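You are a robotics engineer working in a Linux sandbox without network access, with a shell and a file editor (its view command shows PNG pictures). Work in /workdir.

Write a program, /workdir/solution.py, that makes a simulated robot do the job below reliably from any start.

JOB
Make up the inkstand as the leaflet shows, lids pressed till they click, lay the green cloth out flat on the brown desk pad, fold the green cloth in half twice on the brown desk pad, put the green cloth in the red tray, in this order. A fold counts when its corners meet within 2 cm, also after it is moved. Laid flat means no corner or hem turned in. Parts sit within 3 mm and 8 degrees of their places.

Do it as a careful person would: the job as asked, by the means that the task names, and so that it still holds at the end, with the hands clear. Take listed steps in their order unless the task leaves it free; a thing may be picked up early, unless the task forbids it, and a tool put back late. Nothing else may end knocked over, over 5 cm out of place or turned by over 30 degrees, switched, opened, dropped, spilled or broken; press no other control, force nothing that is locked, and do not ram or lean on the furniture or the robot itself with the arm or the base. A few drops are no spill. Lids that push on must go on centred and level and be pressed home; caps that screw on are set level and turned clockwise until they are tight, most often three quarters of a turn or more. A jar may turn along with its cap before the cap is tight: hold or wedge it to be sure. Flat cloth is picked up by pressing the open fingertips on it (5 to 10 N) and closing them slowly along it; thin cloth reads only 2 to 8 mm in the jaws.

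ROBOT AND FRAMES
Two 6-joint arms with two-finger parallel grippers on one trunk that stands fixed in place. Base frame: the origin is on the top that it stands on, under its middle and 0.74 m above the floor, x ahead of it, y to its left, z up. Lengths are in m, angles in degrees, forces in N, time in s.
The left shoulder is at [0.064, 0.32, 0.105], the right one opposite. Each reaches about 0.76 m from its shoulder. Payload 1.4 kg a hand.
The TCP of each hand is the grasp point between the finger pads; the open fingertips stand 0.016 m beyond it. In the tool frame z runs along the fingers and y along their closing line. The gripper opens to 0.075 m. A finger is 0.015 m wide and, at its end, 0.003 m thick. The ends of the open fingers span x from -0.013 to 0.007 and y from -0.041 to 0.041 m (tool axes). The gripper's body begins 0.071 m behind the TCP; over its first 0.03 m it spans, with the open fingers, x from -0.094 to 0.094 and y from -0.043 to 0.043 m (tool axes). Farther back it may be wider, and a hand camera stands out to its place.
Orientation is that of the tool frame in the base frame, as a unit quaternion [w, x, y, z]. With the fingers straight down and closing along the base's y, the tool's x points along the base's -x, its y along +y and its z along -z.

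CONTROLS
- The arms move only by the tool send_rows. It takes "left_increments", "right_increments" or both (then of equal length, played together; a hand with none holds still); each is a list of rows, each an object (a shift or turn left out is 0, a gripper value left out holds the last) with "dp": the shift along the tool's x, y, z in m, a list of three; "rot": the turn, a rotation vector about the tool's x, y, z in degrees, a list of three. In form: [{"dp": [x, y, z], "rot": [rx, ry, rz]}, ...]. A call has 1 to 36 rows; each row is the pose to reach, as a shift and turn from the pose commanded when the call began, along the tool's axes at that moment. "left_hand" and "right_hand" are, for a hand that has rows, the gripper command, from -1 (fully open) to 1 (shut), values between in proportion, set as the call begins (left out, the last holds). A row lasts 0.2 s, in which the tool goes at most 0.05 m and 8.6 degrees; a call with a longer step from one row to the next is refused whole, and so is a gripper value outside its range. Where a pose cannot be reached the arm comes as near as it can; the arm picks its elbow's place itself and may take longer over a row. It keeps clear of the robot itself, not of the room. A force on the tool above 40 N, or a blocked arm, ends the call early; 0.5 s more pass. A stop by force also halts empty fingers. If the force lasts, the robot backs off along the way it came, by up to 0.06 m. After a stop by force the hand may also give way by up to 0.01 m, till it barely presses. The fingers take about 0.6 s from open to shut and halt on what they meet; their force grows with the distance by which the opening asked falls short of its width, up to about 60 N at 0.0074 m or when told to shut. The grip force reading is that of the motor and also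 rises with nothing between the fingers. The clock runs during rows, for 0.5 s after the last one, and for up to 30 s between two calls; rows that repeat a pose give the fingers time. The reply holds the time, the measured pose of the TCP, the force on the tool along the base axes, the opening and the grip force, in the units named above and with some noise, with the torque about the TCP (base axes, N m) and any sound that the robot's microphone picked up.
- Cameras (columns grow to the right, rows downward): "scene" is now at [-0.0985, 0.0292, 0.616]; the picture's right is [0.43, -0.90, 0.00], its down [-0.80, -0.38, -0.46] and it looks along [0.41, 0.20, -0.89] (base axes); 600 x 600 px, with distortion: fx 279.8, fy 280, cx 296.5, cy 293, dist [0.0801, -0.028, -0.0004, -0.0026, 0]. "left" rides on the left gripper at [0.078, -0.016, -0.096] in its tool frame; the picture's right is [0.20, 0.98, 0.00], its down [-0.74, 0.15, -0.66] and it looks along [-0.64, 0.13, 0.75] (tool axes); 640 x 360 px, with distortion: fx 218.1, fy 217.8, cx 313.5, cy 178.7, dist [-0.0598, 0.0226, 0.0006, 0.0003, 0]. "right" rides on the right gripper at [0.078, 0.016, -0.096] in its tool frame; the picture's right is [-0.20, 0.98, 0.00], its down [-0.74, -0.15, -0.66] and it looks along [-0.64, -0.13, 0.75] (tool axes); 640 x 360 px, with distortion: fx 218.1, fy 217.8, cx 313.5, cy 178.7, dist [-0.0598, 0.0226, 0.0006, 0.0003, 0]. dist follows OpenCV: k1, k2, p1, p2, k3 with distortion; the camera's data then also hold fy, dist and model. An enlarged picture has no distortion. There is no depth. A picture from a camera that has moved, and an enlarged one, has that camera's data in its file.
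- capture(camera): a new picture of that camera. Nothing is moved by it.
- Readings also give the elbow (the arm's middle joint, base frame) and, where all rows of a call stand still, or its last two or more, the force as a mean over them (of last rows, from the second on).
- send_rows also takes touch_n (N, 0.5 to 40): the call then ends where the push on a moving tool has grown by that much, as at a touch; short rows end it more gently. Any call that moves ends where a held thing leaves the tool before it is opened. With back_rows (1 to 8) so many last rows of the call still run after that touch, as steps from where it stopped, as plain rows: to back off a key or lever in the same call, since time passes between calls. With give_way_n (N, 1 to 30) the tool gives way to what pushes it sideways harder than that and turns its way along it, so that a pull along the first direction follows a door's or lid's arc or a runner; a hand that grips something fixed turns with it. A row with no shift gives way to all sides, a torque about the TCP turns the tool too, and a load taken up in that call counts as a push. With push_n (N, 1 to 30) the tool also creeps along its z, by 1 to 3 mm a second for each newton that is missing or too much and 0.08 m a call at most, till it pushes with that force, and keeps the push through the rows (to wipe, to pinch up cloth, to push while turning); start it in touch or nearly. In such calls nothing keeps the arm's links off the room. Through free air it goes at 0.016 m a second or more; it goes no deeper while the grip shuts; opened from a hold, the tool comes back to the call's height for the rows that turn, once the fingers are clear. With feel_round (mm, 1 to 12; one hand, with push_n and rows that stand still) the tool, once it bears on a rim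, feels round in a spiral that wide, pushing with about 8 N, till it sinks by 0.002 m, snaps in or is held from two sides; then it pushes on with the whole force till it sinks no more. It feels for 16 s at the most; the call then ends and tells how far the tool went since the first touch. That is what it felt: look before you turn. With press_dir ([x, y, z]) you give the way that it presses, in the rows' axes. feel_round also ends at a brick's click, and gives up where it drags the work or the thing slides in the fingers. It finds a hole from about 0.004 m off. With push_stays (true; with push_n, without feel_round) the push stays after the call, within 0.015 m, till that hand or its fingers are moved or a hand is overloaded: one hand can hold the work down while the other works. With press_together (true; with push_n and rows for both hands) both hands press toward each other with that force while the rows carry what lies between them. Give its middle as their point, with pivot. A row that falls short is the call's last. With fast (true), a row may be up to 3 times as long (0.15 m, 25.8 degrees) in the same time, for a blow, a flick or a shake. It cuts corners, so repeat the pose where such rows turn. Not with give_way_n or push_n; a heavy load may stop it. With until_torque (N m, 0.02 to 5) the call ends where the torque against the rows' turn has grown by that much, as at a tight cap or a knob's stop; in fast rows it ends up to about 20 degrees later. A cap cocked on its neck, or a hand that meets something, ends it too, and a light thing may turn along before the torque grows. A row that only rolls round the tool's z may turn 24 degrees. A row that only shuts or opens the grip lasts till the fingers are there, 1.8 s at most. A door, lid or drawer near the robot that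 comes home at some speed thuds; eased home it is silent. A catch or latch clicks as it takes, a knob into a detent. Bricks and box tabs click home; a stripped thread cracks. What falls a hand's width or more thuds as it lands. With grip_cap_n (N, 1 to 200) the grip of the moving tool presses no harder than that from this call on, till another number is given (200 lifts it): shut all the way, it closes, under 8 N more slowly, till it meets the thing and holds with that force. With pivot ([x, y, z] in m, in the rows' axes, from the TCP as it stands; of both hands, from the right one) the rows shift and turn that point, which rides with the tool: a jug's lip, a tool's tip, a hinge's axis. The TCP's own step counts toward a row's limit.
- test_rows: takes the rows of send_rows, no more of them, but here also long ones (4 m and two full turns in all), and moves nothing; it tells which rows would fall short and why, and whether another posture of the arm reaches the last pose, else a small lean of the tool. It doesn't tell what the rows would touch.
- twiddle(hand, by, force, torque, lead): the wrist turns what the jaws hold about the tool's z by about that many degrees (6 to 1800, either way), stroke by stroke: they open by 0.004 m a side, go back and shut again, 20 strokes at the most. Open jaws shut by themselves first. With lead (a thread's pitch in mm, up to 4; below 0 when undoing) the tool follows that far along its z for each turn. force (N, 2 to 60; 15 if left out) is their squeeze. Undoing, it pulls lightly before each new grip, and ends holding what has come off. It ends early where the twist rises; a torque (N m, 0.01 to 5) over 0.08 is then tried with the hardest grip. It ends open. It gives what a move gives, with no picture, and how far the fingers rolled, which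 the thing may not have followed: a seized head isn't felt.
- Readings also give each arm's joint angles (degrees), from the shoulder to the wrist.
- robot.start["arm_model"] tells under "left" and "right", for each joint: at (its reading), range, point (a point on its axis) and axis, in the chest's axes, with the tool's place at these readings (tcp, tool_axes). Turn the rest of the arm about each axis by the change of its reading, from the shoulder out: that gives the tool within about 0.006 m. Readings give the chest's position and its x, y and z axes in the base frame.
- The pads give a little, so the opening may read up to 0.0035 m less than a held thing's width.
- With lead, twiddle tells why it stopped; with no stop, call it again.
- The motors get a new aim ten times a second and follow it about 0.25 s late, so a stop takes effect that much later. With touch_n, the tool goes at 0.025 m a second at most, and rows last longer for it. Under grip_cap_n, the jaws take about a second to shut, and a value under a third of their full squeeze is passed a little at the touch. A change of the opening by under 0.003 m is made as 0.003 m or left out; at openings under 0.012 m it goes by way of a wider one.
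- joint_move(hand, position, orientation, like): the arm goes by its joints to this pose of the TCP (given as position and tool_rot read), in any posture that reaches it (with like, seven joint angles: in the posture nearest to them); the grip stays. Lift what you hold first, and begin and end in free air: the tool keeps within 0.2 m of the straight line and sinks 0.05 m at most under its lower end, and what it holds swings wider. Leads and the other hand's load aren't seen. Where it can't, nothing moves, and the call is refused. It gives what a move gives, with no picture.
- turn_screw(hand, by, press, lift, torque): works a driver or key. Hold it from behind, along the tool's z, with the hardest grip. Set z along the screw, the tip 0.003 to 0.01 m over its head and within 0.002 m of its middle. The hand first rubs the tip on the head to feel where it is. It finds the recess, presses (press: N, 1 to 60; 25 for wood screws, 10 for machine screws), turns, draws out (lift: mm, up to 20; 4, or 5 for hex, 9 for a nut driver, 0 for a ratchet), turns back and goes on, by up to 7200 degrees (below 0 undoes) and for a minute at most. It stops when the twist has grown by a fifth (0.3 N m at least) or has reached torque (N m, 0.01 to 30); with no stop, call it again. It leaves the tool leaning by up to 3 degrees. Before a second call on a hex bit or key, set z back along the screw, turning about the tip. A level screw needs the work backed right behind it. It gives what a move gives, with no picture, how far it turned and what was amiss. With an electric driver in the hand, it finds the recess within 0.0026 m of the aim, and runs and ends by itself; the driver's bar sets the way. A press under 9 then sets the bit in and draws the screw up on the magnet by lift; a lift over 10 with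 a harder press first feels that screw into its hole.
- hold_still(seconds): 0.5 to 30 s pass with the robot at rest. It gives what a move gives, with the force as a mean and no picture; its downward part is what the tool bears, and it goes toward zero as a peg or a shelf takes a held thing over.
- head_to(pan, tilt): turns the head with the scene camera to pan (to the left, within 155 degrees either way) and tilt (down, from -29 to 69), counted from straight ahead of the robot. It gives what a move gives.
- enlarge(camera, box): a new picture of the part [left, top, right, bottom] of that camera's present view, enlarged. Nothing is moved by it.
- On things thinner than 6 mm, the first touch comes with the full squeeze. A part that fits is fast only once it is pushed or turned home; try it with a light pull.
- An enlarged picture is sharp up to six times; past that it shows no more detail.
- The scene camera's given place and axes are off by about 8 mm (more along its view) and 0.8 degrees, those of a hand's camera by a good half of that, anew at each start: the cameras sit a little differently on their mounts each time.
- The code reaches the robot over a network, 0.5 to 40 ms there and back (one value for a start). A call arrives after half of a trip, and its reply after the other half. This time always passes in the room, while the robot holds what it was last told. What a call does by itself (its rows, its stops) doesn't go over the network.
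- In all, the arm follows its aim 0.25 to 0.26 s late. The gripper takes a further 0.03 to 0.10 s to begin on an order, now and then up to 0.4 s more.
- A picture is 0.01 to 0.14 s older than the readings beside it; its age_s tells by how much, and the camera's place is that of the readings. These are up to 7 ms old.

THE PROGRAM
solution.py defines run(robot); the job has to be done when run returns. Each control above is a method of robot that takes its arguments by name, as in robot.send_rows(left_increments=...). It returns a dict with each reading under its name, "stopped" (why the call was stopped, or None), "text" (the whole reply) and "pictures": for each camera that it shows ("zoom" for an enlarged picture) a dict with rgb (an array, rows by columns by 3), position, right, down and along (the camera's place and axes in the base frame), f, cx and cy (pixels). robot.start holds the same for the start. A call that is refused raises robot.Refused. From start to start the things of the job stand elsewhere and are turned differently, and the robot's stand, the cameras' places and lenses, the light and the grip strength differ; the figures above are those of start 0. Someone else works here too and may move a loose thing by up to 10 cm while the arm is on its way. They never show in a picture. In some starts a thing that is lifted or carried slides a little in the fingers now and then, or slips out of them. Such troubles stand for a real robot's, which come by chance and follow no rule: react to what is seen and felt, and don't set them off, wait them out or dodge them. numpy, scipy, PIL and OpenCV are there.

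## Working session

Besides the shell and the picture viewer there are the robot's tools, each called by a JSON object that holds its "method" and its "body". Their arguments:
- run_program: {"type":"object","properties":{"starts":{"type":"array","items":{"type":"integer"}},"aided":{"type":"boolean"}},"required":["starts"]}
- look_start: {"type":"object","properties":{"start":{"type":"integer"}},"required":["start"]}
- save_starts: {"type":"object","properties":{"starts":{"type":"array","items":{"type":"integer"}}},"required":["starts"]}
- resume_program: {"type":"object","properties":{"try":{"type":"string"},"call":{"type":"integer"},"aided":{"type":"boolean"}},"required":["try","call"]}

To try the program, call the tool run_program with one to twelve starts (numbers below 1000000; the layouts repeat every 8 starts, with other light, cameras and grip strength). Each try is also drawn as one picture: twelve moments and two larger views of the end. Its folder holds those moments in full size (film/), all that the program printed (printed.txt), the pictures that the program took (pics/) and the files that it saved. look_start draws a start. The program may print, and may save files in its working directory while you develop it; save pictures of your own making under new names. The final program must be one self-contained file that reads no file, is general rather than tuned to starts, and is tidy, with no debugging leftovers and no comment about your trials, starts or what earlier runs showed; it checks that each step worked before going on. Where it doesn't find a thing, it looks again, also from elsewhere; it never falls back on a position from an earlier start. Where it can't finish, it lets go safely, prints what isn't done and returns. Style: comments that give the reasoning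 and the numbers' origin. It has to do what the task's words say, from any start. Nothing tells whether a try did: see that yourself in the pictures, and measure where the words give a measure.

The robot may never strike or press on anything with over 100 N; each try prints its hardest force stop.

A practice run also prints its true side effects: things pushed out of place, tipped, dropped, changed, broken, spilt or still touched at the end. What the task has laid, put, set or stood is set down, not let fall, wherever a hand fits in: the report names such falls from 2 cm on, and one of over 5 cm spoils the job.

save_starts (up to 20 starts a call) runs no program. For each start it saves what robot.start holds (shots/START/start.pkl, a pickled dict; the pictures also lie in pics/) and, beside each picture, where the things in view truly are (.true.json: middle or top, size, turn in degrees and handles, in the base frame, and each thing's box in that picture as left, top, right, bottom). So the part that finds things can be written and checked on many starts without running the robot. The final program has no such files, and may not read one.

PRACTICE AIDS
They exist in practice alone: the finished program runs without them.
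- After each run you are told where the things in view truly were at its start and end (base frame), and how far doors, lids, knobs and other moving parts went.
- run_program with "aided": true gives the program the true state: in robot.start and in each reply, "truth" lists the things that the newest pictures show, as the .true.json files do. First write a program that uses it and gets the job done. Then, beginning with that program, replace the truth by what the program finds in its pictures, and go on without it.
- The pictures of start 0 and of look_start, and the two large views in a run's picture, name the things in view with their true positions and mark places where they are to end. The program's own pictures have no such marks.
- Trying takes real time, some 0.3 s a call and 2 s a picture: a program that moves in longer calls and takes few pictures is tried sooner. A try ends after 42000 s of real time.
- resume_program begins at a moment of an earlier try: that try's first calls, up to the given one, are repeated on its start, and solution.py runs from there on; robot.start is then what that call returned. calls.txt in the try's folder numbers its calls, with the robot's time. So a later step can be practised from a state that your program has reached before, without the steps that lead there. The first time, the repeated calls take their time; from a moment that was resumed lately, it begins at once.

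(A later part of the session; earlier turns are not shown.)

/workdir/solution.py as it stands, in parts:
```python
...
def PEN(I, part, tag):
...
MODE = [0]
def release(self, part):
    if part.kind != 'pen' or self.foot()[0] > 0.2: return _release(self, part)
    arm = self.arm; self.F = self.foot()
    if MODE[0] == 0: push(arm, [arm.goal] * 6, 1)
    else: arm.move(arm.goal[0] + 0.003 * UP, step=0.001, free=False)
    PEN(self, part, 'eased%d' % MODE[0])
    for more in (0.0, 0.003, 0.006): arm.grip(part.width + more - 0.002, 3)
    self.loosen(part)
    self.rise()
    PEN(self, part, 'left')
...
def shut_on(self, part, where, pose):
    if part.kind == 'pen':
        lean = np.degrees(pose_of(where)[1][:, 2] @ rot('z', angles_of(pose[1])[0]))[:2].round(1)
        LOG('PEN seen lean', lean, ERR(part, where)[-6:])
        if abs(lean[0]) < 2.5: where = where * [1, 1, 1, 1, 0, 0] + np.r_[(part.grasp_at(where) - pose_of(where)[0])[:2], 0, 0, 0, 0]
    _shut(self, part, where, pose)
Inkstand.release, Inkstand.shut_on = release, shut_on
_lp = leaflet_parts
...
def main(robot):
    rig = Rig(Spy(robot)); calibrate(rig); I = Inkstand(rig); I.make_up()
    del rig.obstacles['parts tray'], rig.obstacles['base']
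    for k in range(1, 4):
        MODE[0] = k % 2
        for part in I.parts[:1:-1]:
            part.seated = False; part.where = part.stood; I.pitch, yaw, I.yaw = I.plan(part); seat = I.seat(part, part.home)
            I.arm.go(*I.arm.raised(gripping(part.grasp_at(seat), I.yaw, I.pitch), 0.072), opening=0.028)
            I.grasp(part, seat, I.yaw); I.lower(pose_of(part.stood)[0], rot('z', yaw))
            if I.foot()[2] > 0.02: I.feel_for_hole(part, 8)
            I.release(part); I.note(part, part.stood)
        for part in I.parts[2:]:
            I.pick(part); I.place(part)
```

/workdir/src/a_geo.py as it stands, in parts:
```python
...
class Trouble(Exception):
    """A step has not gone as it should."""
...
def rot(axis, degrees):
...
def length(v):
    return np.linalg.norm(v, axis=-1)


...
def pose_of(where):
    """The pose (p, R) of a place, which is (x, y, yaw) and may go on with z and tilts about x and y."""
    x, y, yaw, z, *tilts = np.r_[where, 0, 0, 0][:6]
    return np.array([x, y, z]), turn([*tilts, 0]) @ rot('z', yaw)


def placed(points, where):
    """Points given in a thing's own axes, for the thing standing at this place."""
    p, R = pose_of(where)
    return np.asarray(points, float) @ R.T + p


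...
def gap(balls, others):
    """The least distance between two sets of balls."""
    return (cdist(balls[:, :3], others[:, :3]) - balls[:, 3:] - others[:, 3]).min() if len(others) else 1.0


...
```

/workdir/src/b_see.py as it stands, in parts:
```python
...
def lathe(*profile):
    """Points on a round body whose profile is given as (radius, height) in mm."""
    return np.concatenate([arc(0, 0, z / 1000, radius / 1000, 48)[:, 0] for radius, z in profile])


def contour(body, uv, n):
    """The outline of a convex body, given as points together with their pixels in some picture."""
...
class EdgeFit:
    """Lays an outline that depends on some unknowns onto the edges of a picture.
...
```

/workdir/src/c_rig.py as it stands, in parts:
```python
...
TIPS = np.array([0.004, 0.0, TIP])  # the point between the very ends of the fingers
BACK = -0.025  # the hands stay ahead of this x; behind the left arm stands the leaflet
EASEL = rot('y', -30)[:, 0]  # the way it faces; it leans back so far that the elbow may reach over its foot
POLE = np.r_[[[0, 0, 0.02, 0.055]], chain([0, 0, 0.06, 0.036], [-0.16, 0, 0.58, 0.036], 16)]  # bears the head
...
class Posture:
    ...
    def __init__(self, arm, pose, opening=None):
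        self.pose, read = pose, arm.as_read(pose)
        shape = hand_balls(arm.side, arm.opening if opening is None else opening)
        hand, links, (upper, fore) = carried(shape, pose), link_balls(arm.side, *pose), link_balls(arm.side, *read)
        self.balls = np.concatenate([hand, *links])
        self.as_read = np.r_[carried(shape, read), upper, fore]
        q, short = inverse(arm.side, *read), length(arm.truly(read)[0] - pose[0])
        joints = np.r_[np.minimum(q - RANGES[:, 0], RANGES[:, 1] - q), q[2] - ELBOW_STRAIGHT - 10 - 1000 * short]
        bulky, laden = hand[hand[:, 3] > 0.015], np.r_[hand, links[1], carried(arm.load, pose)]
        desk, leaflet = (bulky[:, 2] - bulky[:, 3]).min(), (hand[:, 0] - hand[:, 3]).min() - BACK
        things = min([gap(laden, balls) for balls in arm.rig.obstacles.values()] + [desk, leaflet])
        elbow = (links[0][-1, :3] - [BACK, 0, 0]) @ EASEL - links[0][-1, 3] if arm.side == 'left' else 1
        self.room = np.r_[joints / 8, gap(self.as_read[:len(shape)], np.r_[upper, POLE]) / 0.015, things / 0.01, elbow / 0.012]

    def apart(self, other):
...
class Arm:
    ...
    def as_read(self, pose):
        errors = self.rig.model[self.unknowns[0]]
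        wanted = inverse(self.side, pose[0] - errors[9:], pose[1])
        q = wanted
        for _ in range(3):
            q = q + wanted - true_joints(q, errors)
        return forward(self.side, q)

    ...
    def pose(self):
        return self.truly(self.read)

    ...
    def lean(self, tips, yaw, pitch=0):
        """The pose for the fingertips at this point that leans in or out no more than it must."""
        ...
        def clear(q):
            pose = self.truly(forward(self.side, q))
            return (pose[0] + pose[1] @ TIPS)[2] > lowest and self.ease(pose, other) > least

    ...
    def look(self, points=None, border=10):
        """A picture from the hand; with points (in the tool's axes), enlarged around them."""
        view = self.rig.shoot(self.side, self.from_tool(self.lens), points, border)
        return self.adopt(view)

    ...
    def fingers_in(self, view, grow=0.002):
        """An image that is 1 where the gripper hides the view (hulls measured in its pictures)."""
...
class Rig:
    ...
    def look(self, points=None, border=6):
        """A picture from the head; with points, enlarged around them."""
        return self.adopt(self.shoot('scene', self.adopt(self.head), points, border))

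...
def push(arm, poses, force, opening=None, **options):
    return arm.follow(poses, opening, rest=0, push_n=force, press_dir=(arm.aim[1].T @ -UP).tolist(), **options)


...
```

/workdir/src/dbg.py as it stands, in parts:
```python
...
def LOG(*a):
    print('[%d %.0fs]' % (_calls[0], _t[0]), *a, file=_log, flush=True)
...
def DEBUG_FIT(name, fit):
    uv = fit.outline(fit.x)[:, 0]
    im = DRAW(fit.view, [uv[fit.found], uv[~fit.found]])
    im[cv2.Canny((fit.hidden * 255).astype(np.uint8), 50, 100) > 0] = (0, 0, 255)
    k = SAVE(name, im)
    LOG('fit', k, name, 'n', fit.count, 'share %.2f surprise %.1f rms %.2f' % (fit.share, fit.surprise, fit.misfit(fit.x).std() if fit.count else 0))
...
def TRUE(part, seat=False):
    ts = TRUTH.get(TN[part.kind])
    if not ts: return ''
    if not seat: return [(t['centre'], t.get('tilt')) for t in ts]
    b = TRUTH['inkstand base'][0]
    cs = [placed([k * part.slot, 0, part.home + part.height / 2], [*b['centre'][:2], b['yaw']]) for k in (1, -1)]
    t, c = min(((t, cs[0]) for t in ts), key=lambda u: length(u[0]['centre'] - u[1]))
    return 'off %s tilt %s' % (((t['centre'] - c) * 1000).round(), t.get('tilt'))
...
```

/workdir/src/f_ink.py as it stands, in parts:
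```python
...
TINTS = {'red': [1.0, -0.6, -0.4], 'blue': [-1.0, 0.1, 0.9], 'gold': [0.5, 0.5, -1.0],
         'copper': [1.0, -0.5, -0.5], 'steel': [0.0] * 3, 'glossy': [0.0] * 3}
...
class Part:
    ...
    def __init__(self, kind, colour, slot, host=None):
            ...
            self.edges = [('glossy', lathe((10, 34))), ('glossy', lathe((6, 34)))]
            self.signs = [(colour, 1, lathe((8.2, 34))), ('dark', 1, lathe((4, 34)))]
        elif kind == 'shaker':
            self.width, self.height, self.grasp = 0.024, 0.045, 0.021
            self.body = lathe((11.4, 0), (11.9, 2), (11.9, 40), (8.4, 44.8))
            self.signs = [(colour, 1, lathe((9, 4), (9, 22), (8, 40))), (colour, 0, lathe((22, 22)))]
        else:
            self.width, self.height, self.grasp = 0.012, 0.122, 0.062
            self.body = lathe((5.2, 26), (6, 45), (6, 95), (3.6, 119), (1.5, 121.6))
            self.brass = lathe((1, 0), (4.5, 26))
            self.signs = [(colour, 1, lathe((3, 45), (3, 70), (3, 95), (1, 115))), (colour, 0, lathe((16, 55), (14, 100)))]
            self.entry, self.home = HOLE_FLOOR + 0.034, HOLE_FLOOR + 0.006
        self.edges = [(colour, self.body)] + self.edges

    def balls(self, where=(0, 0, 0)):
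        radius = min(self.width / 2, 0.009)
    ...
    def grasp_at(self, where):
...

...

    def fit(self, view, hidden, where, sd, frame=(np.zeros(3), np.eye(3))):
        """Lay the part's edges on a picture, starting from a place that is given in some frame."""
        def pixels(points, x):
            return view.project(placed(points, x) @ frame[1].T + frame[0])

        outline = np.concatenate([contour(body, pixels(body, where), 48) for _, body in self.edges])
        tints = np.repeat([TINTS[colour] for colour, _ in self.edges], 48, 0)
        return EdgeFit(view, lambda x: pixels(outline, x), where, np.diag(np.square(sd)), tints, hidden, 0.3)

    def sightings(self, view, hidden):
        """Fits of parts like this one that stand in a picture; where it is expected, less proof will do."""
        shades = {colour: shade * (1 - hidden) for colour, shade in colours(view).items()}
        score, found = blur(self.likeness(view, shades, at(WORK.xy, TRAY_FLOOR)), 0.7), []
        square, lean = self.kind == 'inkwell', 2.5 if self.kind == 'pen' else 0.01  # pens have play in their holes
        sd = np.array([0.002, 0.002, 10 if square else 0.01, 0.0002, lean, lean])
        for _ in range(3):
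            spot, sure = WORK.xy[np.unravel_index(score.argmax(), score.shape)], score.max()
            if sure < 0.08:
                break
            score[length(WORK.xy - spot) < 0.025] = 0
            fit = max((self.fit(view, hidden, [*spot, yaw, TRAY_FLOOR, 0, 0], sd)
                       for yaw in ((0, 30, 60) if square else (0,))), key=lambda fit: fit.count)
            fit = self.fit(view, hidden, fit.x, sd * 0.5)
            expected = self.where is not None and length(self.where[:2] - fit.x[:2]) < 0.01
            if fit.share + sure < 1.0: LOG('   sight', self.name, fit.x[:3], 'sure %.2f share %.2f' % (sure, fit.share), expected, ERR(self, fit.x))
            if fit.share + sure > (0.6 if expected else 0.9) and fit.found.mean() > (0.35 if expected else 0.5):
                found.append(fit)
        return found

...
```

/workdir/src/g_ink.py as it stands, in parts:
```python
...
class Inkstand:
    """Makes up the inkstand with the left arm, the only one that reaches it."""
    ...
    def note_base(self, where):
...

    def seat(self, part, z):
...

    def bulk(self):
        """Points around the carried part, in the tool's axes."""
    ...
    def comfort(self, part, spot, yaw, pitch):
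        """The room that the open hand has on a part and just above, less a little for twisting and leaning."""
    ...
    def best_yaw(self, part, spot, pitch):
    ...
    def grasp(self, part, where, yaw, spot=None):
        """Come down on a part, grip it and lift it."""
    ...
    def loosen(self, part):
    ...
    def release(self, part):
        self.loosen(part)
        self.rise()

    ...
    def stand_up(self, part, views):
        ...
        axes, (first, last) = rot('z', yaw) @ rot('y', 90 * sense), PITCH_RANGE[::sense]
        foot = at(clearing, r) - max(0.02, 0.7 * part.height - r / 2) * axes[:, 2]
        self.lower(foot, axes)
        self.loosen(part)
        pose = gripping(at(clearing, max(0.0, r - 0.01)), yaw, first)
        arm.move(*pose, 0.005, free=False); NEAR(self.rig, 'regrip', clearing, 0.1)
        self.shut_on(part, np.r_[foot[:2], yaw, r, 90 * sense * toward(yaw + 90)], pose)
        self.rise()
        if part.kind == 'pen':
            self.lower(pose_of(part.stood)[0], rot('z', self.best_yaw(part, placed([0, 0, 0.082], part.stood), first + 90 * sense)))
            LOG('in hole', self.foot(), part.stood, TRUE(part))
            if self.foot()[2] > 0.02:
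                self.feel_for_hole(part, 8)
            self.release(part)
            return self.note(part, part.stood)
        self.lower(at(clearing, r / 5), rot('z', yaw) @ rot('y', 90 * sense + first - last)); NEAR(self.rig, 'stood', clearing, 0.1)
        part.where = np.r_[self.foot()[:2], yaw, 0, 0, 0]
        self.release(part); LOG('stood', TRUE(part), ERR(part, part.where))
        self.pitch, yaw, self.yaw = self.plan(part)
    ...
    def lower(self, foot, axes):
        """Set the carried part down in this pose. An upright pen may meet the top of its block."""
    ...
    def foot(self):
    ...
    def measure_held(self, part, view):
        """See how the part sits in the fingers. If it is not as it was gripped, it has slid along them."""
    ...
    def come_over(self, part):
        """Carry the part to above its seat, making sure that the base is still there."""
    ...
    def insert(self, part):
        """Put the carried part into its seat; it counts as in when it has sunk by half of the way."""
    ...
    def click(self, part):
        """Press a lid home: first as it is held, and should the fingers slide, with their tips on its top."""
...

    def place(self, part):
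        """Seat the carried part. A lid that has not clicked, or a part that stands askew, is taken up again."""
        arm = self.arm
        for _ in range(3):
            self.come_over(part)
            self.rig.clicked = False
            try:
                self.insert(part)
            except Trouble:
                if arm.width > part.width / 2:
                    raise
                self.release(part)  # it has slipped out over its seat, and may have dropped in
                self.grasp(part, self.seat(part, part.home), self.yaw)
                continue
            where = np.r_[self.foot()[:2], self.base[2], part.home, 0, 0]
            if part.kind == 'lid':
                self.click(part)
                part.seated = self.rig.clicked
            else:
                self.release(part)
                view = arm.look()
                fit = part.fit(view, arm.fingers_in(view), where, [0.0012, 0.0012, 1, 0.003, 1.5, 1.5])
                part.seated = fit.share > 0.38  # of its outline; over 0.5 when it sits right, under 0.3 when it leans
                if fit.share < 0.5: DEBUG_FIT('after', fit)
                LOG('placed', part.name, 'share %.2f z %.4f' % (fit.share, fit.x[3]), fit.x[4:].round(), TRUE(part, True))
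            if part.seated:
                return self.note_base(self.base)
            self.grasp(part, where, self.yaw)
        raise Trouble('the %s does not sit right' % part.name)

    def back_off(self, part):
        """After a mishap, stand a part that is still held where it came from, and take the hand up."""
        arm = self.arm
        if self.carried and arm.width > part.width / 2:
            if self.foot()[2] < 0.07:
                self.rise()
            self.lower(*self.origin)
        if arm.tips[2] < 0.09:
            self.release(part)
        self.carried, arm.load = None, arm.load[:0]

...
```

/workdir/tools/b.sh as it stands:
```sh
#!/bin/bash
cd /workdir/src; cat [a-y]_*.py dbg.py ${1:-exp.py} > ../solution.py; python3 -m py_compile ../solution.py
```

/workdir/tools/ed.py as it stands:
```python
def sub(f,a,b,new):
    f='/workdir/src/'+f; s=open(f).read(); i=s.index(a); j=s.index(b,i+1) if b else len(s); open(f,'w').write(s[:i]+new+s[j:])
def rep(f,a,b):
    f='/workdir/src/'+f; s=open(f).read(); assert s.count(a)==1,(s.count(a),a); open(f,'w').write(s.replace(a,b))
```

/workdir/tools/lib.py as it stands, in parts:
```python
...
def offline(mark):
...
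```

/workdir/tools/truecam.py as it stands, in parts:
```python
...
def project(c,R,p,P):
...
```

View /workdir/pics/m.png

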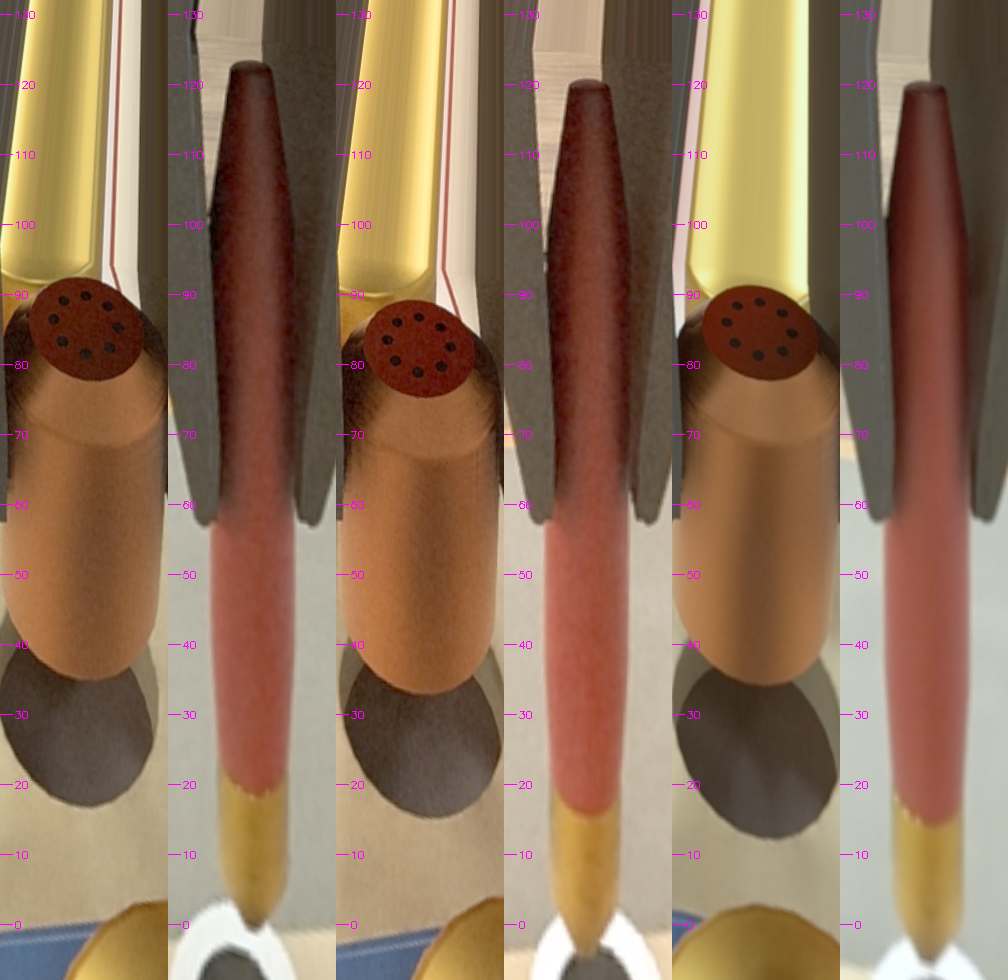

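```bash
cd /workdir
python3 - <<'E'
exec(open('tools/ed.py').read())
rep('f_ink.py',"""            self.body = lathe((5.2, 26), (6, 45), (6, 95), (3.6, 119), (1.5, 121.6))
            self.brass = lathe((1, 0), (4.5, 26))""","""            self.body = lathe((5.5, 32), (6, 42), (6, 100), (2.8, 121.6))  # what shows above a hole
            self.brass = lathe((1.3, 0), (4.4, 9), (5, 24))""")
rep('f_ink.py',"""        self.edges = [(colour, self.body)] + self.edges
""","""        self.edges = [(colour, self.body)] + self.edges
        self.held_edges = [('glossy', np.r_[self.brass, self.body])] if kind == 'pen' else self.edges
""")
sub('f_ink.py',"    def fit(self, view","    def sightings",'''    def fit(self, view, hidden, where, sd, held=None):
        """Lay the part's edges on a picture, starting from a place; that of a held part counts from its pose."""
        (p, R), edges = held or pose_of([0, 0, 0]), self.held_edges if held else self.edges

        def pixels(points, x):
            return view.project(placed(points, x) @ R.T + p)

        outline = np.concatenate([contour(body, pixels(body, where), 48) for _, body in edges])
        tints = np.repeat([TINTS[colour] for colour, _ in edges], 48, 0)
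        return EdgeFit(view, lambda x: pixels(outline, x), where, np.diag(np.square(sd)), tints, hidden, 0.3)

''')
rep('c_rig.py',"""        desk, leaflet = (bulky[:, 2] - bulky[:, 3]).min(), (hand[:, 0] - hand[:, 3]).min() - BACK
        things = min([gap(laden, balls) for balls in arm.rig.obstacles.values()] + [desk, leaflet])
        elbow = (links[0][-1, :3] - [BACK, 0, 0]) @ EASEL - links[0][-1, 3] if arm.side == 'left' else 1
        self.room = np.r_[joints / 8, gap(self.as_read[:len(shape)], np.r_[upper, POLE]) / 0.015, things / 0.01, elbow / 0.012]
""","""        desk, outer = (bulky[:, 2] - bulky[:, 3]).min(), np.r_[hand, links[0][-1:]] if arm.side == 'left' else hand
        things = min([gap(laden, balls) for balls in arm.rig.obstacles.values()] + [desk])
        easel = ((outer[:, :3] - [BACK, 0, 0]) @ EASEL - outer[:, 3]).min()
        itself = gap(self.as_read[:len(shape)], np.r_[upper, POLE])
        self.room = np.r_[joints / 8, itself / 0.015, things / 0.01, easel / 0.012]
""")
rep('c_rig.py',"""BACK = -0.025  # the hands stay ahead of this x; behind the left arm stands the leaflet
EASEL = rot('y', -30)[:, 0]  # the way it faces; it leans back so far that the elbow may reach over its foot""","""BACK = -0.025  # behind this x, and behind the left arm, stands the leaflet
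EASEL = rot('y', -30)[:, 0]  # the way it faces; it leans back, so the arm may reach over its foot""")
E
grep -n "def sub" -A6 tools/ed.py; grep -n "def sightings" -B3 src/f_ink.py | head; grep -n BACK src/*.py | cut -c1-120
cat > /tmp/reach.py <<'E'
exec(open('/workdir/tools/lib.py').read())
rig,_=offline('107_start79/mark_cal.pkl'); I=Inkstand(rig)
for base in [(0.017,0.6,76),(0.017,0.55,90),(0.03,0.49,90),(0.12,0.48,90),(0.14,0.47,100),(0.10,0.665,90),(0.03,0.63,105),(0.17,0.55,90),(0.17,0.62,80)]:
    out=[]; rig.obstacles.clear()
    for p in I.parts: p.seated=False
    I.note_base(np.r_[base,0,0,0])
    for part in I.parts:
        spot=part.grasp_at(I.seat(part,part.home))
        if part.kind=='inkwell': c=max(I.comfort(part,spot,base[2]+y,pitch) for y in (0,90,180,270) for pitch in range(-15,36,10))
        else: c=max(I.comfort(part,spot,I.best_yaw(part,spot,pitch),pitch) for pitch in range(-15,36,10))
        out.append(round(c,1)); part.seated=True; I.note_base(I.base)
    print(base,out)
E
python3 /tmp/reach.py
```

```text
1:def sub(f,a,b,new):
2-    f='/workdir/src/'+f; s=open(f).read(); i=s.index(a); j=s.index(b,i+1) if b else len(s); open(f,'w').write(s[:i]+new+s[j:])
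3-def rep(f,a,b):
4-    f='/workdir/src/'+f; s=open(f).read(); assert s.count(a)==1,(s.count(a),a); open(f,'w').write(s.replace(a,b))
108-        tints = np.repeat([TINTS[colour] for colour, _ in edges], 48, 0)
109-        return EdgeFit(view, lambda x: pixels(outline, x), where, np.diag(np.square(sd)), tints, hidden, 0.3)
110-
111:    def sightings(self, view, hidden):
src/c_rig.py:13:BACK = -0.025  # behind this x, and behind the left arm, stands the leaflet
src/c_rig.py:59:        easel = ((outer[:, :3] - [BACK, 0, 0]) @ EASEL - outer[:, 3]).min()
(0.017, 0.6, 76) [1.5, 1.3, 1.5, 1.5, 1.5, 1.3, 1.5, 1.3, 1.4]
(0.017, 0.55, 90) [1.5, 1.5, 1.5, 1.5, 1.5, 1.2, 1.5, 1.3, 1.3]
(0.03, 0.49, 90) [1.5, 0.1, 1.5, 1.5, 1.5, -0.7, 1.5, 1.4, 0.1]
(0.12, 0.48, 90) [1.5, 1.1, 1.5, 1.5, 1.5, 0.0, 1.5, 1.4, 0.3]
(0.14, 0.47, 100) [1.5, 1.4, 1.5, 1.5, 1.5, 1.4, 1.5, 1.4, 0.7]
(0.1, 0.665, 90) [1.3, 1.5, 1.3, 1.5, 1.3, 1.5, 1.5, 1.0, 1.4]
(0.03, 0.63, 105) [1.5, 1.5, 1.4, 1.5, 1.3, 1.5, 1.5, 1.3, 1.4]
(0.17, 0.55, 90) [1.5, 1.5, 1.5, 1.5, 1.5, 1.5, 1.5, 1.3, 1.3]
(0.17, 0.62, 80) [1.5, 1.5, 1.3, 1.5, 1.3, 1.5, 1.5, 1.2, 1.4]
```

```bash
cd /workdir && python3 - <<'E'
exec(open('tools/ed.py').read())
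sub('g_ink.py',"    def place(self, part):","    def back_off",'''    def sits(self, part, where):
        """Whether the part is seen standing here: then half of its outline or more is found, else under 0.3."""
        view = self.arm.look()
        fit = part.fit(view, self.arm.fingers_in(view), where, [0.0012, 0.0012, 1, 0.003, 1.5, 1.5])
        if fit.share < 0.5: DEBUG_FIT('after', fit)
        LOG('placed', part.name, 'share %.2f z %.4f' % (fit.share, fit.x[3]), fit.x[4:].round(), TRUE(part, True))
        return fit.share > 0.38

    def dropped_in(self, part):
        """Whether the part has slipped out of the fingers over its seat, and into it."""
        if self.arm.width > part.width / 2 or self.base is None or length((self.foot() - self.seat(part, 0)[:3])[:2]) > 0.03:
            return False
        self.release(part)
        return self.sits(part, self.seat(part, part.home))

    def place(self, part):
        """Seat the carried part. A lid that has not clicked, or a part that stands askew, is taken up again."""
        for _ in range(3):
            try:
                self.come_over(part)
                self.rig.clicked = False
                self.insert(part)
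            except Trouble:
                if not self.dropped_in(part):
                    raise
                self.grasp(part, self.seat(part, part.home), self.yaw)
                continue
            where = np.r_[self.foot()[:2], self.base[2], part.home, 0, 0]
            if part.kind == 'lid':
                self.click(part)
                part.seated = self.rig.clicked
            else:
                self.release(part)
                part.seated = self.sits(part, where)
            if part.seated:
                return self.note_base(self.base)
            self.grasp(part, where, self.yaw)
        raise Trouble('the %s does not sit right' % part.name)

''')
rep('g_ink.py',"""        if part.kind == 'pen':
            self.lower(""","""        if part.kind == 'pen':
            self.measure_held(part, arm.look(self.bulk(), 8))
            self.lower(""")
sub('exp_pen.txt',"    if MODE[0] == 0: push","    self.loosen(part)","""    if MODE[0]: push(arm, [arm.goal] * 6, 1)
    PEN(self, part, 'eased%d' % MODE[0])
""")
rep('exp_pen.txt',"if abs(lean[0]) < 2.5:","if abs(lean[0]) < 1.5:")
rep('exp_pen.txt',"I.grasp(part, seat, I.yaw); I.lower","I.grasp(part, seat, I.yaw); I.measure_held(part, I.arm.look(I.bulk(), 8)); I.lower")
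rep('exp_pen.txt',"Inkstand.release, Inkstand.shut_on = release, shut_on","""_steer = Inkstand.steer
def steer(self, part, points):
    _steer(self, part, points)
    if part.kind == 'pen': PEN(self, part, 'steered')
Inkstand.release, Inkstand.shut_on, Inkstand.steer = release, shut_on, steer""")
E
tools/b.sh exp_pen.txt
cat > tools/pens.sh <<'E'
for d in /workdir/runs/$1_*; do echo $d; grep -h "PEN\|TROUBLE\|FAILED\|held" $d/log.txt | sed 's/^[^ ]* [^ ]* //; s/PEN //; s/ err.*//; s/  */ /g' | cut -c1-150 | awk '/seen lean/ && !/left/ {s=$0; next} /^held/ {h=$0; next} /steered/ {t=$0; next} /eased/ {e=$0; next} {print s " | " h " | " t " | " e " | " $0}' | sed 's/seen lean//; s/| \(red\|blue\) \(eased\|left\)/| \2/g'; done
E
chmod +x tools/pens.sh
```

```text
(no output)
```

{"method": "run_program", "body": {"starts": [74,79,84,85], "aided": true}}

```text
start 74: the program ran to its end; ended at 808 s after 343 calls; force stops 0; side effects: none; picture: runs/111_start74/film.png
truly, at the start (base frame, m): inkstand base middle [0.108, 0.549, 0.015], turned 91.0 degrees; inkwell middle [0.267, 0.623, 0.027], turned 97.0 degrees; pen socket middle [0.364, 0.516, 0.022], turned 92.0 degrees; desk pen middle [0.344, 0.465, 0.066], turned 92.0 degrees; inkwell middle [0.339, 0.625, 0.027], turned 88.0 degrees; pen socket middle [0.249, 0.513, 0.022], turned 92.0 degrees; desk pen middle [0.272, 0.463, 0.066], turned 92.0 degrees; sand shaker middle [0.307, 0.515, 0.028], turned 92.0 degrees; inkwell lid middle [0.341, 0.565, 0.015], turned 92.0 degrees; inkwell lid middle [0.269, 0.563, 0.015], turned 92.0 degrees; green cloth middle [0.185, 0.217, 0.025], its own corners [[0.276, 0.157, 0.006], [0.256, 0.236, 0.001], [0.128, 0.3, 0.001], [0.152, 0.144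, 0.001]], 18% lying open; brown desk pad top [0.2, 0.215, 0.0], turned 90.0 degrees; red tray inside top [0.275, -0.128, 0.005], turned 69.0 degrees; red tray middle [0.275, -0.128, 0.011], turned 69.0 degrees; inkstand leaflet middle [-0.145, 0.495, 0.133], turned 89.0 degrees; inkstand parts tray middle [0.306, 0.549, 0.019], turned 92.0 degrees
truly, at the end (base frame, m): inkstand base middle [0.041, 0.577, 0.015], turned 81.0 degrees; inkwell middle [0.268, 0.622, 0.027], turned 97.0 degrees; pen socket middle [0.363, 0.522, 0.022], turned 108.0 degrees; desk pen middle [0.344, 0.465, 0.066], turned 92.0 degrees; desk pen middle [0.272, 0.463, 0.066], turned 92.0 degrees; sand shaker middle [0.307, 0.515, 0.028], turned 92.0 degrees; inkwell lid middle [0.341, 0.564, 0.015], turned 92.0 degrees; green cloth middle [0.185, 0.217, 0.025], its own corners [[0.276, 0.157, 0.006], [0.256, 0.236, 0.001], [0.128, 0.3, 0.001], [0.152, 0.144, 0.001]], 18% lying open; brown desk pad top [0.2, 0.215, 0.0], turned 90.0 degrees; red tray inside top [0.275, -0.128, 0.005], turned 69.0 degrees; inkstand parts tray middle [0.306, 0.548, 0.019], turned 92.0 degrees; red tray middle [0.275, -0.128, 0.011], turned 69.0 degrees

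start 79: the program ran to its end; ended at 573 s after 364 calls; force stops 0; side effects: none; picture: runs/111_start79/film.png
truly, at the start (base frame, m): inkstand base middle [0.102, 0.561, 0.015], turned 79.0 degrees; inkwell middle [0.264, 0.61, 0.027], turned 95.0 degrees; pen socket middle [0.358, 0.501, 0.022], turned 90.0 degrees; desk pen middle [0.336, 0.45, 0.066], turned 90.0 degrees; inkwell middle [0.336, 0.61, 0.027], turned 86.0 degrees; pen socket middle [0.242, 0.501, 0.022], turned 90.0 degrees; desk pen middle [0.264, 0.45, 0.066], turned 90.0 degrees; sand shaker middle [0.3, 0.501, 0.028], turned 90.0 degrees; inkwell lid middle [0.336, 0.55, 0.015], turned 90.0 degrees; inkwell lid middle [0.264, 0.55, 0.015], turned 90.0 degrees; green cloth middle [0.185, 0.217, 0.025], its own corners [[0.276, 0.157, 0.006], [0.256, 0.236, 0.001], [0.128, 0.3, 0.001], [0.152, 0.144, 0.001]], 18% lying open; brown desk pad top [0.2, 0.215, 0.0], turned 90.0 degrees; red tray inside top [0.303, -0.144, 0.005], turned 93.0 degrees; red tray middle [0.303, -0.144, 0.011], turned 93.0 degrees; inkstand parts tray middle [0.3, 0.535, 0.019], turned 90.0 degrees; inkstand leaflet middle [-0.151, 0.446, 0.133], turned 94.0 degrees
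truly, at the end (base frame, m): inkstand base middle [0.102, 0.561, 0.015], turned 79.0 degrees; inkwell middle [0.264, 0.61, 0.027], turned 95.0 degrees; pen socket middle [0.121, 0.658, 0.029], turned 38.0 degrees; desk pen middle [0.083, 0.463, 0.079], turned 153.0 degrees; inkwell middle [0.336, 0.61, 0.027], turned 86.0 degrees; pen socket middle [0.083, 0.466, 0.029], turned 134.0 degrees; desk pen middle [0.122, 0.658, 0.079], turned 133.0 degrees; sand shaker middle [0.3, 0.501, 0.028], turned 90.0 degrees; inkwell lid middle [0.336, 0.55, 0.015], turned 90.0 degrees; inkwell lid middle [0.264, 0.55, 0.015], turned 90.0 degrees; green cloth middle [0.185, 0.217, 0.025], its own corners [[0.276, 0.157, 0.006], [0.256, 0.236, 0.001], [0.128, 0.3, 0.001], [0.152, 0.144, 0.001]], 18% lying open; brown desk pad top [0.2, 0.215, 0.0], turned 90.0 degrees; red tray inside top [0.303, -0.144, 0.005], turned 93.0 degrees; red tray middle [0.303, -0.144, 0.011], turned 93.0 degrees; inkstand leaflet middle [-0.151, 0.446, 0.133], turned 94.0 degrees; inkstand parts tray middle [0.3, 0.535, 0.019], turned 90.0 degrees

start 84: the program ran to its end; ended at 619 s after 381 calls; force stops 0; side effects: none; picture: runs/111_start84/film.png
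truly, at the start (base frame, m): inkstand base middle [0.097, 0.565, 0.015], turned 79.0 degrees; inkwell middle [0.264, 0.61, 0.027], turned 95.0 degrees; pen socket middle [0.358, 0.501, 0.022], turned 90.0 degrees; desk pen middle [0.336, 0.45, 0.066], turned 90.0 degrees; inkwell middle [0.336, 0.61, 0.027], turned 86.0 degrees; pen socket middle [0.242, 0.501, 0.022], turned 90.0 degrees; desk pen middle [0.264, 0.45, 0.066], turned 90.0 degrees; sand shaker middle [0.3, 0.501, 0.028], turned 90.0 degrees; inkwell lid middle [0.336, 0.55, 0.015], turned 90.0 degrees; inkwell lid middle [0.264, 0.55, 0.015], turned 90.0 degrees; green cloth middle [0.185, 0.217, 0.025], its own corners [[0.276, 0.157, 0.006], [0.256, 0.236, 0.001], [0.128, 0.3, 0.001], [0.152, 0.144, 0.001]], 18% lying open; brown desk pad top [0.2, 0.215, 0.0], turned 90.0 degrees; red tray inside top [0.287, -0.12, 0.005], turned 97.0 degrees; red tray middle [0.287, -0.12, 0.011], turned 97.0 degrees; inkstand leaflet middle [-0.144, 0.504, 0.133], turned 88.0 degrees; inkstand parts tray middle [0.3, 0.535, 0.019], turned 90.0 degrees
truly, at the end (base frame, m): inkstand base middle [0.097, 0.565, 0.015], turned 79.0 degrees; inkwell middle [0.264, 0.609, 0.027], turned 95.0 degrees; pen socket middle [0.115, 0.662, 0.029], turned 59.0 degrees; desk pen middle [0.078, 0.471, 0.079], turned 155.0 degrees; inkwell middle [0.336, 0.609, 0.027], turned 86.0 degrees; pen socket middle [0.078, 0.469, 0.029], turned 132.0 degrees; desk pen middle [0.116, 0.664, 0.079], turned 127.0 degrees; sand shaker middle [0.3, 0.5, 0.028], turned 90.0 degrees; inkwell lid middle [0.336, 0.549, 0.015], turned 90.0 degrees; inkwell lid middle [0.264, 0.549, 0.015], turned 90.0 degrees; green cloth middle [0.185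, 0.217, 0.025], its own corners [[0.276, 0.157, 0.006], [0.256, 0.236, 0.001], [0.128, 0.3, 0.001], [0.152, 0.144, 0.001]], 18% lying open; brown desk pad top [0.2, 0.215, 0.0], turned 90.0 degrees; red tray inside top [0.287, -0.12, 0.005], turned 97.0 degrees; red tray middle [0.287, -0.12, 0.011], turned 97.0 degrees; inkstand leaflet middle [-0.144, 0.504, 0.133], turned 88.0 degrees; inkstand parts tray middle [0.301, 0.534, 0.019], turned 90.0 degrees

start 85: the program ran to its end; ended at 578 s after 365 calls; force stops 0; side effects: none; picture: runs/111_start85/film.png
truly, at the start (base frame, m): inkstand base middle [0.112, 0.537, 0.015], turned 93.0 degrees; inkwell middle [0.264, 0.61, 0.027], turned 95.0 degrees; pen socket middle [0.358, 0.501, 0.022], turned 90.0 degrees; desk pen middle [0.336, 0.45, 0.066], turned 90.0 degrees; inkwell middle [0.336, 0.61, 0.027], turned 86.0 degrees; pen socket middle [0.242, 0.501, 0.022], turned 90.0 degrees; desk pen middle [0.264, 0.45, 0.066], turned 90.0 degrees; sand shaker middle [0.3, 0.501, 0.028], turned 90.0 degrees; inkwell lid middle [0.336, 0.55, 0.015], turned 90.0 degrees; inkwell lid middle [0.264, 0.55, 0.015], turned 90.0 degrees; green cloth middle [0.185, 0.217, 0.025], its own corners [[0.276, 0.157, 0.006], [0.256, 0.236, 0.001], [0.128, 0.3, 0.001], [0.152, 0.144, 0.001]], 18% lying open; brown desk pad top [0.2, 0.215, 0.0], turned 90.0 degrees; red tray inside top [0.273, -0.152, 0.005], turned 83.0 degrees; inkstand parts tray middle [0.3, 0.535, 0.019], turned 90.0 degrees; red tray middle [0.273, -0.152, 0.011], turned 83.0 degrees; inkstand leaflet middle [-0.114, 0.584, 0.133], turned 88.0 degrees
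truly, at the end (base frame, m): inkstand base middle [0.112, 0.537, 0.015], turned 93.0 degrees; inkwell middle [0.264, 0.609, 0.027], turned 95.0 degrees; pen socket middle [0.108, 0.635, 0.029], turned 79.0 degrees; desk pen middle [0.118, 0.439, 0.079], turned 167.0 degrees; inkwell middle [0.336, 0.61, 0.027], turned 86.0 degrees; pen socket middle [0.118, 0.44, 0.029], turned 50.0 degrees; desk pen middle [0.106, 0.633, 0.079], turned 136.0 degrees; sand shaker middle [0.301, 0.501, 0.028], turned 90.0 degrees; inkwell lid middle [0.337, 0.55, 0.015], turned 90.0 degrees; inkwell lid middle [0.264, 0.549, 0.015], turned 90.0 degrees; green cloth middle [0.185, 0.217, 0.025], its own corners [[0.276, 0.157, 0.006], [0.256, 0.236, 0.001], [0.128, 0.3, 0.001], [0.152, 0.144, 0.001]], 18% lying open; brown desk pad top [0.2, 0.215, 0.0], turned 90.0 degrees; red tray inside top [0.273, -0.152, 0.005], turned 83.0 degrees; red tray middle [0.273, -0.152, 0.011], turned 83.0 degrees; inkstand parts tray middle [0.301, 0.534, 0.019], turned 90.0 degrees; inkstand leaflet middle [-0.114, 0.584, 0.133], turned 88.0 degrees
```

```bash
cd /workdir && ls -d runs/11* | tail -1; tools/pens.sh 111
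```

```text
runs/111_start85
/workdir/runs/111_start74
 | held [ 0.2 0. -0. -0. 0.1 -0.3] 0.86 0.85 73 72 |  |  | TROUBLE the steel socket does not go in ['place', 'insert'] 0.0186 [0.057 0.6654 0.0483] [([0.055, 0.67, 0.041], 2), ([0.249, 0.513, 0.022], 0)]
 | held [-0. 0. 0. 0. 0. -0.] 0.90 0.90 79 79 |  |  | TROUBLE the steel socket does not go in ['place', 'insert'] 0.0186 [0.0603 0.6669 0.047 ] [([0.057, 0.671, 0.041], 2), ([0.249, 0.513, 0.022], 0)]
 | held [ 0.3 0. 0.1 -0. 0. -0.3] 0.86 0.86 79 79 |  |  | TROUBLE the steel socket does not go in ['place', 'insert'] 0.0179 [0.0614 0.6706 0.0492] [([0.057, 0.676, 0.041], 5), ([0.249, 0.513, 0.022], 0)]
 | held [ 0.2 0.1 0. -0. 0.1 -0.2] 0.92 0.92 77 77 |  |  | TROUBLE the steel socket does not go in ['place', 'insert'] 0.0177 [0.0616 0.6667 0.0484] [([0.057, 0.67, 0.041], 2), ([0.249, 0.513, 0.022], 0)]
 | held [ 0.1 0. -0. -0. 0.1 -0.1] 0.89 0.89 75 75 |  |  | TROUBLE the steel socket does not go in ['place', 'insert'] 0.0177 [0.0597 0.6668 0.047 ] [([0.056, 0.67, 0.041], 2), ([0.249, 0.513, 0.022], 0)]
 | held [ 0.1 0.1 0. -0.1 0.1 -0.1] 0.90 0.79 75 62 |  |  | TROUBLE the steel socket does not go in ['place', 'insert'] 0.0177 [0.0609 0.6644 0.0468] [([0.057, 0.67, 0.041], 3), ([0.249, 0.513, 0.022], 0)]
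 | held [ 0.1 0.1 0. -0.1 0.1 -0.1] 0.90 0.79 75 62 |  |  | FAILED Trouble('the steel socket is not in its place') [('main', 2744), ('make_up', 1747)]
/workdir/runs/111_start79
 [ 1.1 -0.2] tilt 0 | held [-0.1 -0.2 -0. -0.7 0.1 0.1] 0.94 0.89 16 16 | red steered [2.8 1.5] tilt 1  | eased0 [0.8 1.2] tilt 1  | left [0. 0.] tilt 0 seen [0.4 0.2] lean [ 2.3 -0.1] share 0.98
 [-0.5 -0.1] tilt 0 | held [-1. -0.5 -0. -1.2 0.2 0.1] 0.88 0.81 14 13 | blue steered [2.1 1.9] tilt 1  | eased0 [2.1 0.9] tilt 1  | left [0. 0.] tilt 0 seen [-0.1 1.1] lean [ 0.9 -0.8] share 0.62
 [ 1.2 -0.2] tilt 0 | held [ 0.4 -0.3 0. -0.8 0.1 0.1] 0.87 0.87 13 13 | red steered [2.6 2.5] tilt 1  | eased1 [1.8 1.3] tilt 1  | left [-1.8 -1.3] tilt 3 seen [-1.5 -1.6] lean [-0.9 -1.6] share 0.98
 [-1.6 -0.4] tilt 1 | held [-1.8 -0.1 -0. -1.7 0.2 0.1] 0.89 0.89 16 16 | blue steered [2.1 0.9] tilt 1  | eased1 [ 1. -0.1] tilt 1  | left [-1.1 -0.9] tilt 0 seen [-0.6 0.5] lean [ 0.9 -0.1] share 0.42
 [-3.6 -1.6] tilt 4 | held [ 0.2 -0.1 -0. -0.4 0.1 0. ] 0.88 0.88 14 14 | red steered [2. 0.3] tilt 1  | eased0 [0. 0.] tilt 0  | left [0. 0.] tilt 0 seen [-0.8 -0.6] lean [ 0.3 -0.6] share 0.90
 [-0.4 -0.1] tilt 0 | held [-0.8 -0.8 -0. -1.3 0.1 0. ] 0.88 0.88 15 15 | blue steered [3.1 0.8] tilt 1  | eased0 [2.1 0.9] tilt 1  | left [-3.1 -0.8] tilt 3 seen [-3.1 -0.9] lean [-1.6 -0.9] share 0.46
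 [-0.4 -0.8] tilt 0 | held [ 0.8 -0.1 0. -0. 0.1 0.1] 0.88 0.93 14 13 | red steered [3. 0.5] tilt 1  | eased1 [ 1.2 -0.8] tilt 1  | left [ 0.2 -1. ] tilt 0 seen [-0.2 -0.5] lean [ 1.1 -0.5] share 0.96
 [-5.1 -0.2] tilt 5 | held [-2.8 -0.7 -0. -0.1 0.1 0.2] 1.00 1.00 15 15 | blue steered [3.1 0.8] tilt 1  | eased1 [ 2. -0.1] tilt 1  | left [-3. 0.2] tilt 4 seen [-4.1 1.4] lean [-0.9 -0.4] share 0.67
/workdir/runs/111_start84
 [ 1.1 -0.5] tilt 0 | held [ 0.1 -0.2 -0. -1.3 0. 0.1] 1.00 0.94 16 15 | red steered [3.7 2.6] tilt 2  | eased0 [0.8 1.1] tilt 2  | left [0.8 1.1] tilt 1 seen [1.2 0.8] lean [2.9 0.9] share 0.98
 [-1.3 -0.1] tilt 0 | held [-0.1 -0.1 -0. -1. 0. 0.1] 0.82 0.94 14 16 | blue steered [2.2 1.8] tilt 2  | eased0 [ 1. -0.1] tilt 2  | left [1.3 2.9] tilt 4 seen [4.1 3.5] lean [4.4 2.7] share 0.58
 [ 1.3 -0.6] tilt 0 | held [-0.1 -0.4 0. -1.1 0.1 0.1] 0.88 1.00 14 15 | red steered [3.8 1.6] tilt 2  | eased1 [0.8 1.1] tilt 1  | left [-2. -0.3] tilt 2 seen [-1.4 -0.1] lean [-0.1 -0.7] share 0.96
 [-0.5 -0.5] tilt 0 | held [ 0.1 -0.1 -0. -0.6 0. 0. ] 0.76 0.82 13 14 | blue steered [3.2 1.7] tilt 2  | eased1 [2.1 0.8] tilt 2  | left [ 1. -0.1] tilt 1 seen [2.5 0.4] lean [3.3 0.3] share 0.46
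 [ 1.5 -0.2] tilt 0 | held [ 0.7 -0.4 -0. -0.7 0.1 0.1] 1.00 1.00 16 15 | red steered [2. 0.3] tilt 1  | eased0 [1. 0.2] tilt 1  | left [1. 0.2] tilt 0 seen [ 0.5 -1.8] lean [ 1.8 -0.9] share 0.96
 [-1.5 -0.2] tilt 0 | held [-1.8 -0.8 0. -2.9 0.2 0.1] 0.67 0.89 12 16 | blue steered [ 1. -0.1] tilt 1  | eased0 [0. 0.] tilt 1  | left [0. 0.] tilt 0 seen [ 1.4 -0.8] lean [ 0.7 -0.1] share 0.52
 [1.2 0.2] tilt 1 | held [ 0.1 -0.3 0. -1.4 0.1 0.1] 1.00 0.94 16 15 | red steered [3.7 2.6] tilt 2  | eased1 [0.8 1.1] tilt 2  | left [ 2.1 -0.7] tilt 3 seen [ 0.5 -1.7] lean [ 1.8 -2.2] share 0.88
 [-3.9 -0.6] tilt 2 | held [-1.3 -0.8 0. -2.6 0.1 0.1] 0.83 0.89 15 16 | blue steered [6.2 1.4] tilt 3  | eased1 [3.1 0.7] tilt 3  | left [ 2. -0.2] tilt 3 seen [3.3 0.2] lean [3.2 0.2] share 0.50
/workdir/runs/111_start85
 [ 0.8 -0.1] tilt 0 | held [ 0.1 -0.3 0. -1.4 0. 0.1] 1.00 0.94 16 15 | red steered [2.5 3.4] tilt 1  | eased0 [0.8 1.1] tilt 1  | left [0. 0.] tilt 0 seen [ 1.4 -0.3] lean [ 2.7 -0.3] share 0.98
 [-1.1 -0.3] tilt 0 | held [-0.6 -0.3 -0. -1.8 0. 0. ] 0.84 0.90 16 18 | blue steered [1.1 0.8] tilt 1  | eased0 [1.1 0.8] tilt 1  | left [ 1. -0.2] tilt 0 seen [ 0.2 -1.8] lean [ 1.3 -0.8] share 0.83
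 [3.4 1. ] tilt 2 | held [ 1. -0.3 0. -0.7 0. 0.1] 1.00 0.94 16 15 | red steered [2.5 3.4] tilt 1  | eased1 [-0.1 1. ] tilt 1  | left [0. 0.] tilt 0 seen [ 0.3 -0.7] lean [ 0.4 -0.6] share 0.96
 [-3.3 -1.1] tilt 2 | held [-1.7 -0.4 -0. -2.2 0.2 0.1] 0.76 0.95 13 18 | blue steered [-1.8 1.3] tilt 0  | eased1 [-2. 0.3] tilt 1  | left [-1. 0.2] tilt 0 seen [-0.7 -1.3] lean [ 0. -1.3] share 0.81
 [ 0.9 -0.1] tilt 0 | held [ 0.5 -0.4 0. -1.4 0.2 0.2] 0.93 0.93 14 14 | red steered [1.7 2.3] tilt 1  | eased0 [-0.1 1. ] tilt 1  | left [-1.7 -2.3] tilt 3 seen [ 0. -2.4] lean [ 0.4 -3.2] share 1.00
 [-1.2 -0.4] tilt 0 | held [-0.4 -0.4 -0. -2.3 0.1 0.1] 0.90 0.90 19 19 | blue steered [3.3 1.5] tilt 1  | eased0 [1.3 1.8] tilt 1  | left [-2.3 -1.7] tilt 4 seen [-2.7 -3.8] lean [-2.1 -3.2] share 0.77
 [-3.5 -1.1] tilt 4 | held [-0.1 -0.2 0. -1.6 0.2 0.2] 0.93 0.93 14 14 | red steered [ 2.1 -0.7] tilt 1  | eased1 [2. 0.3] tilt 1  | left [-2.3 1.7] tilt 4 seen [-1.5 2.8] lean [-1.8 2.2] share 1.00
 [-5.6 -0.5] tilt 4 | held [-1.7 -0.6 -0. -2.7 0.1 0.1] 0.72 0.89 13 17 | blue steered [-0.8 1.1] tilt 0  | eased1 [-0.8 1.1] tilt 1  | left [-1. 0.2] tilt 0 seen [-1.1 -1.2] lean [-0.6 -1.3] share 0.77
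```

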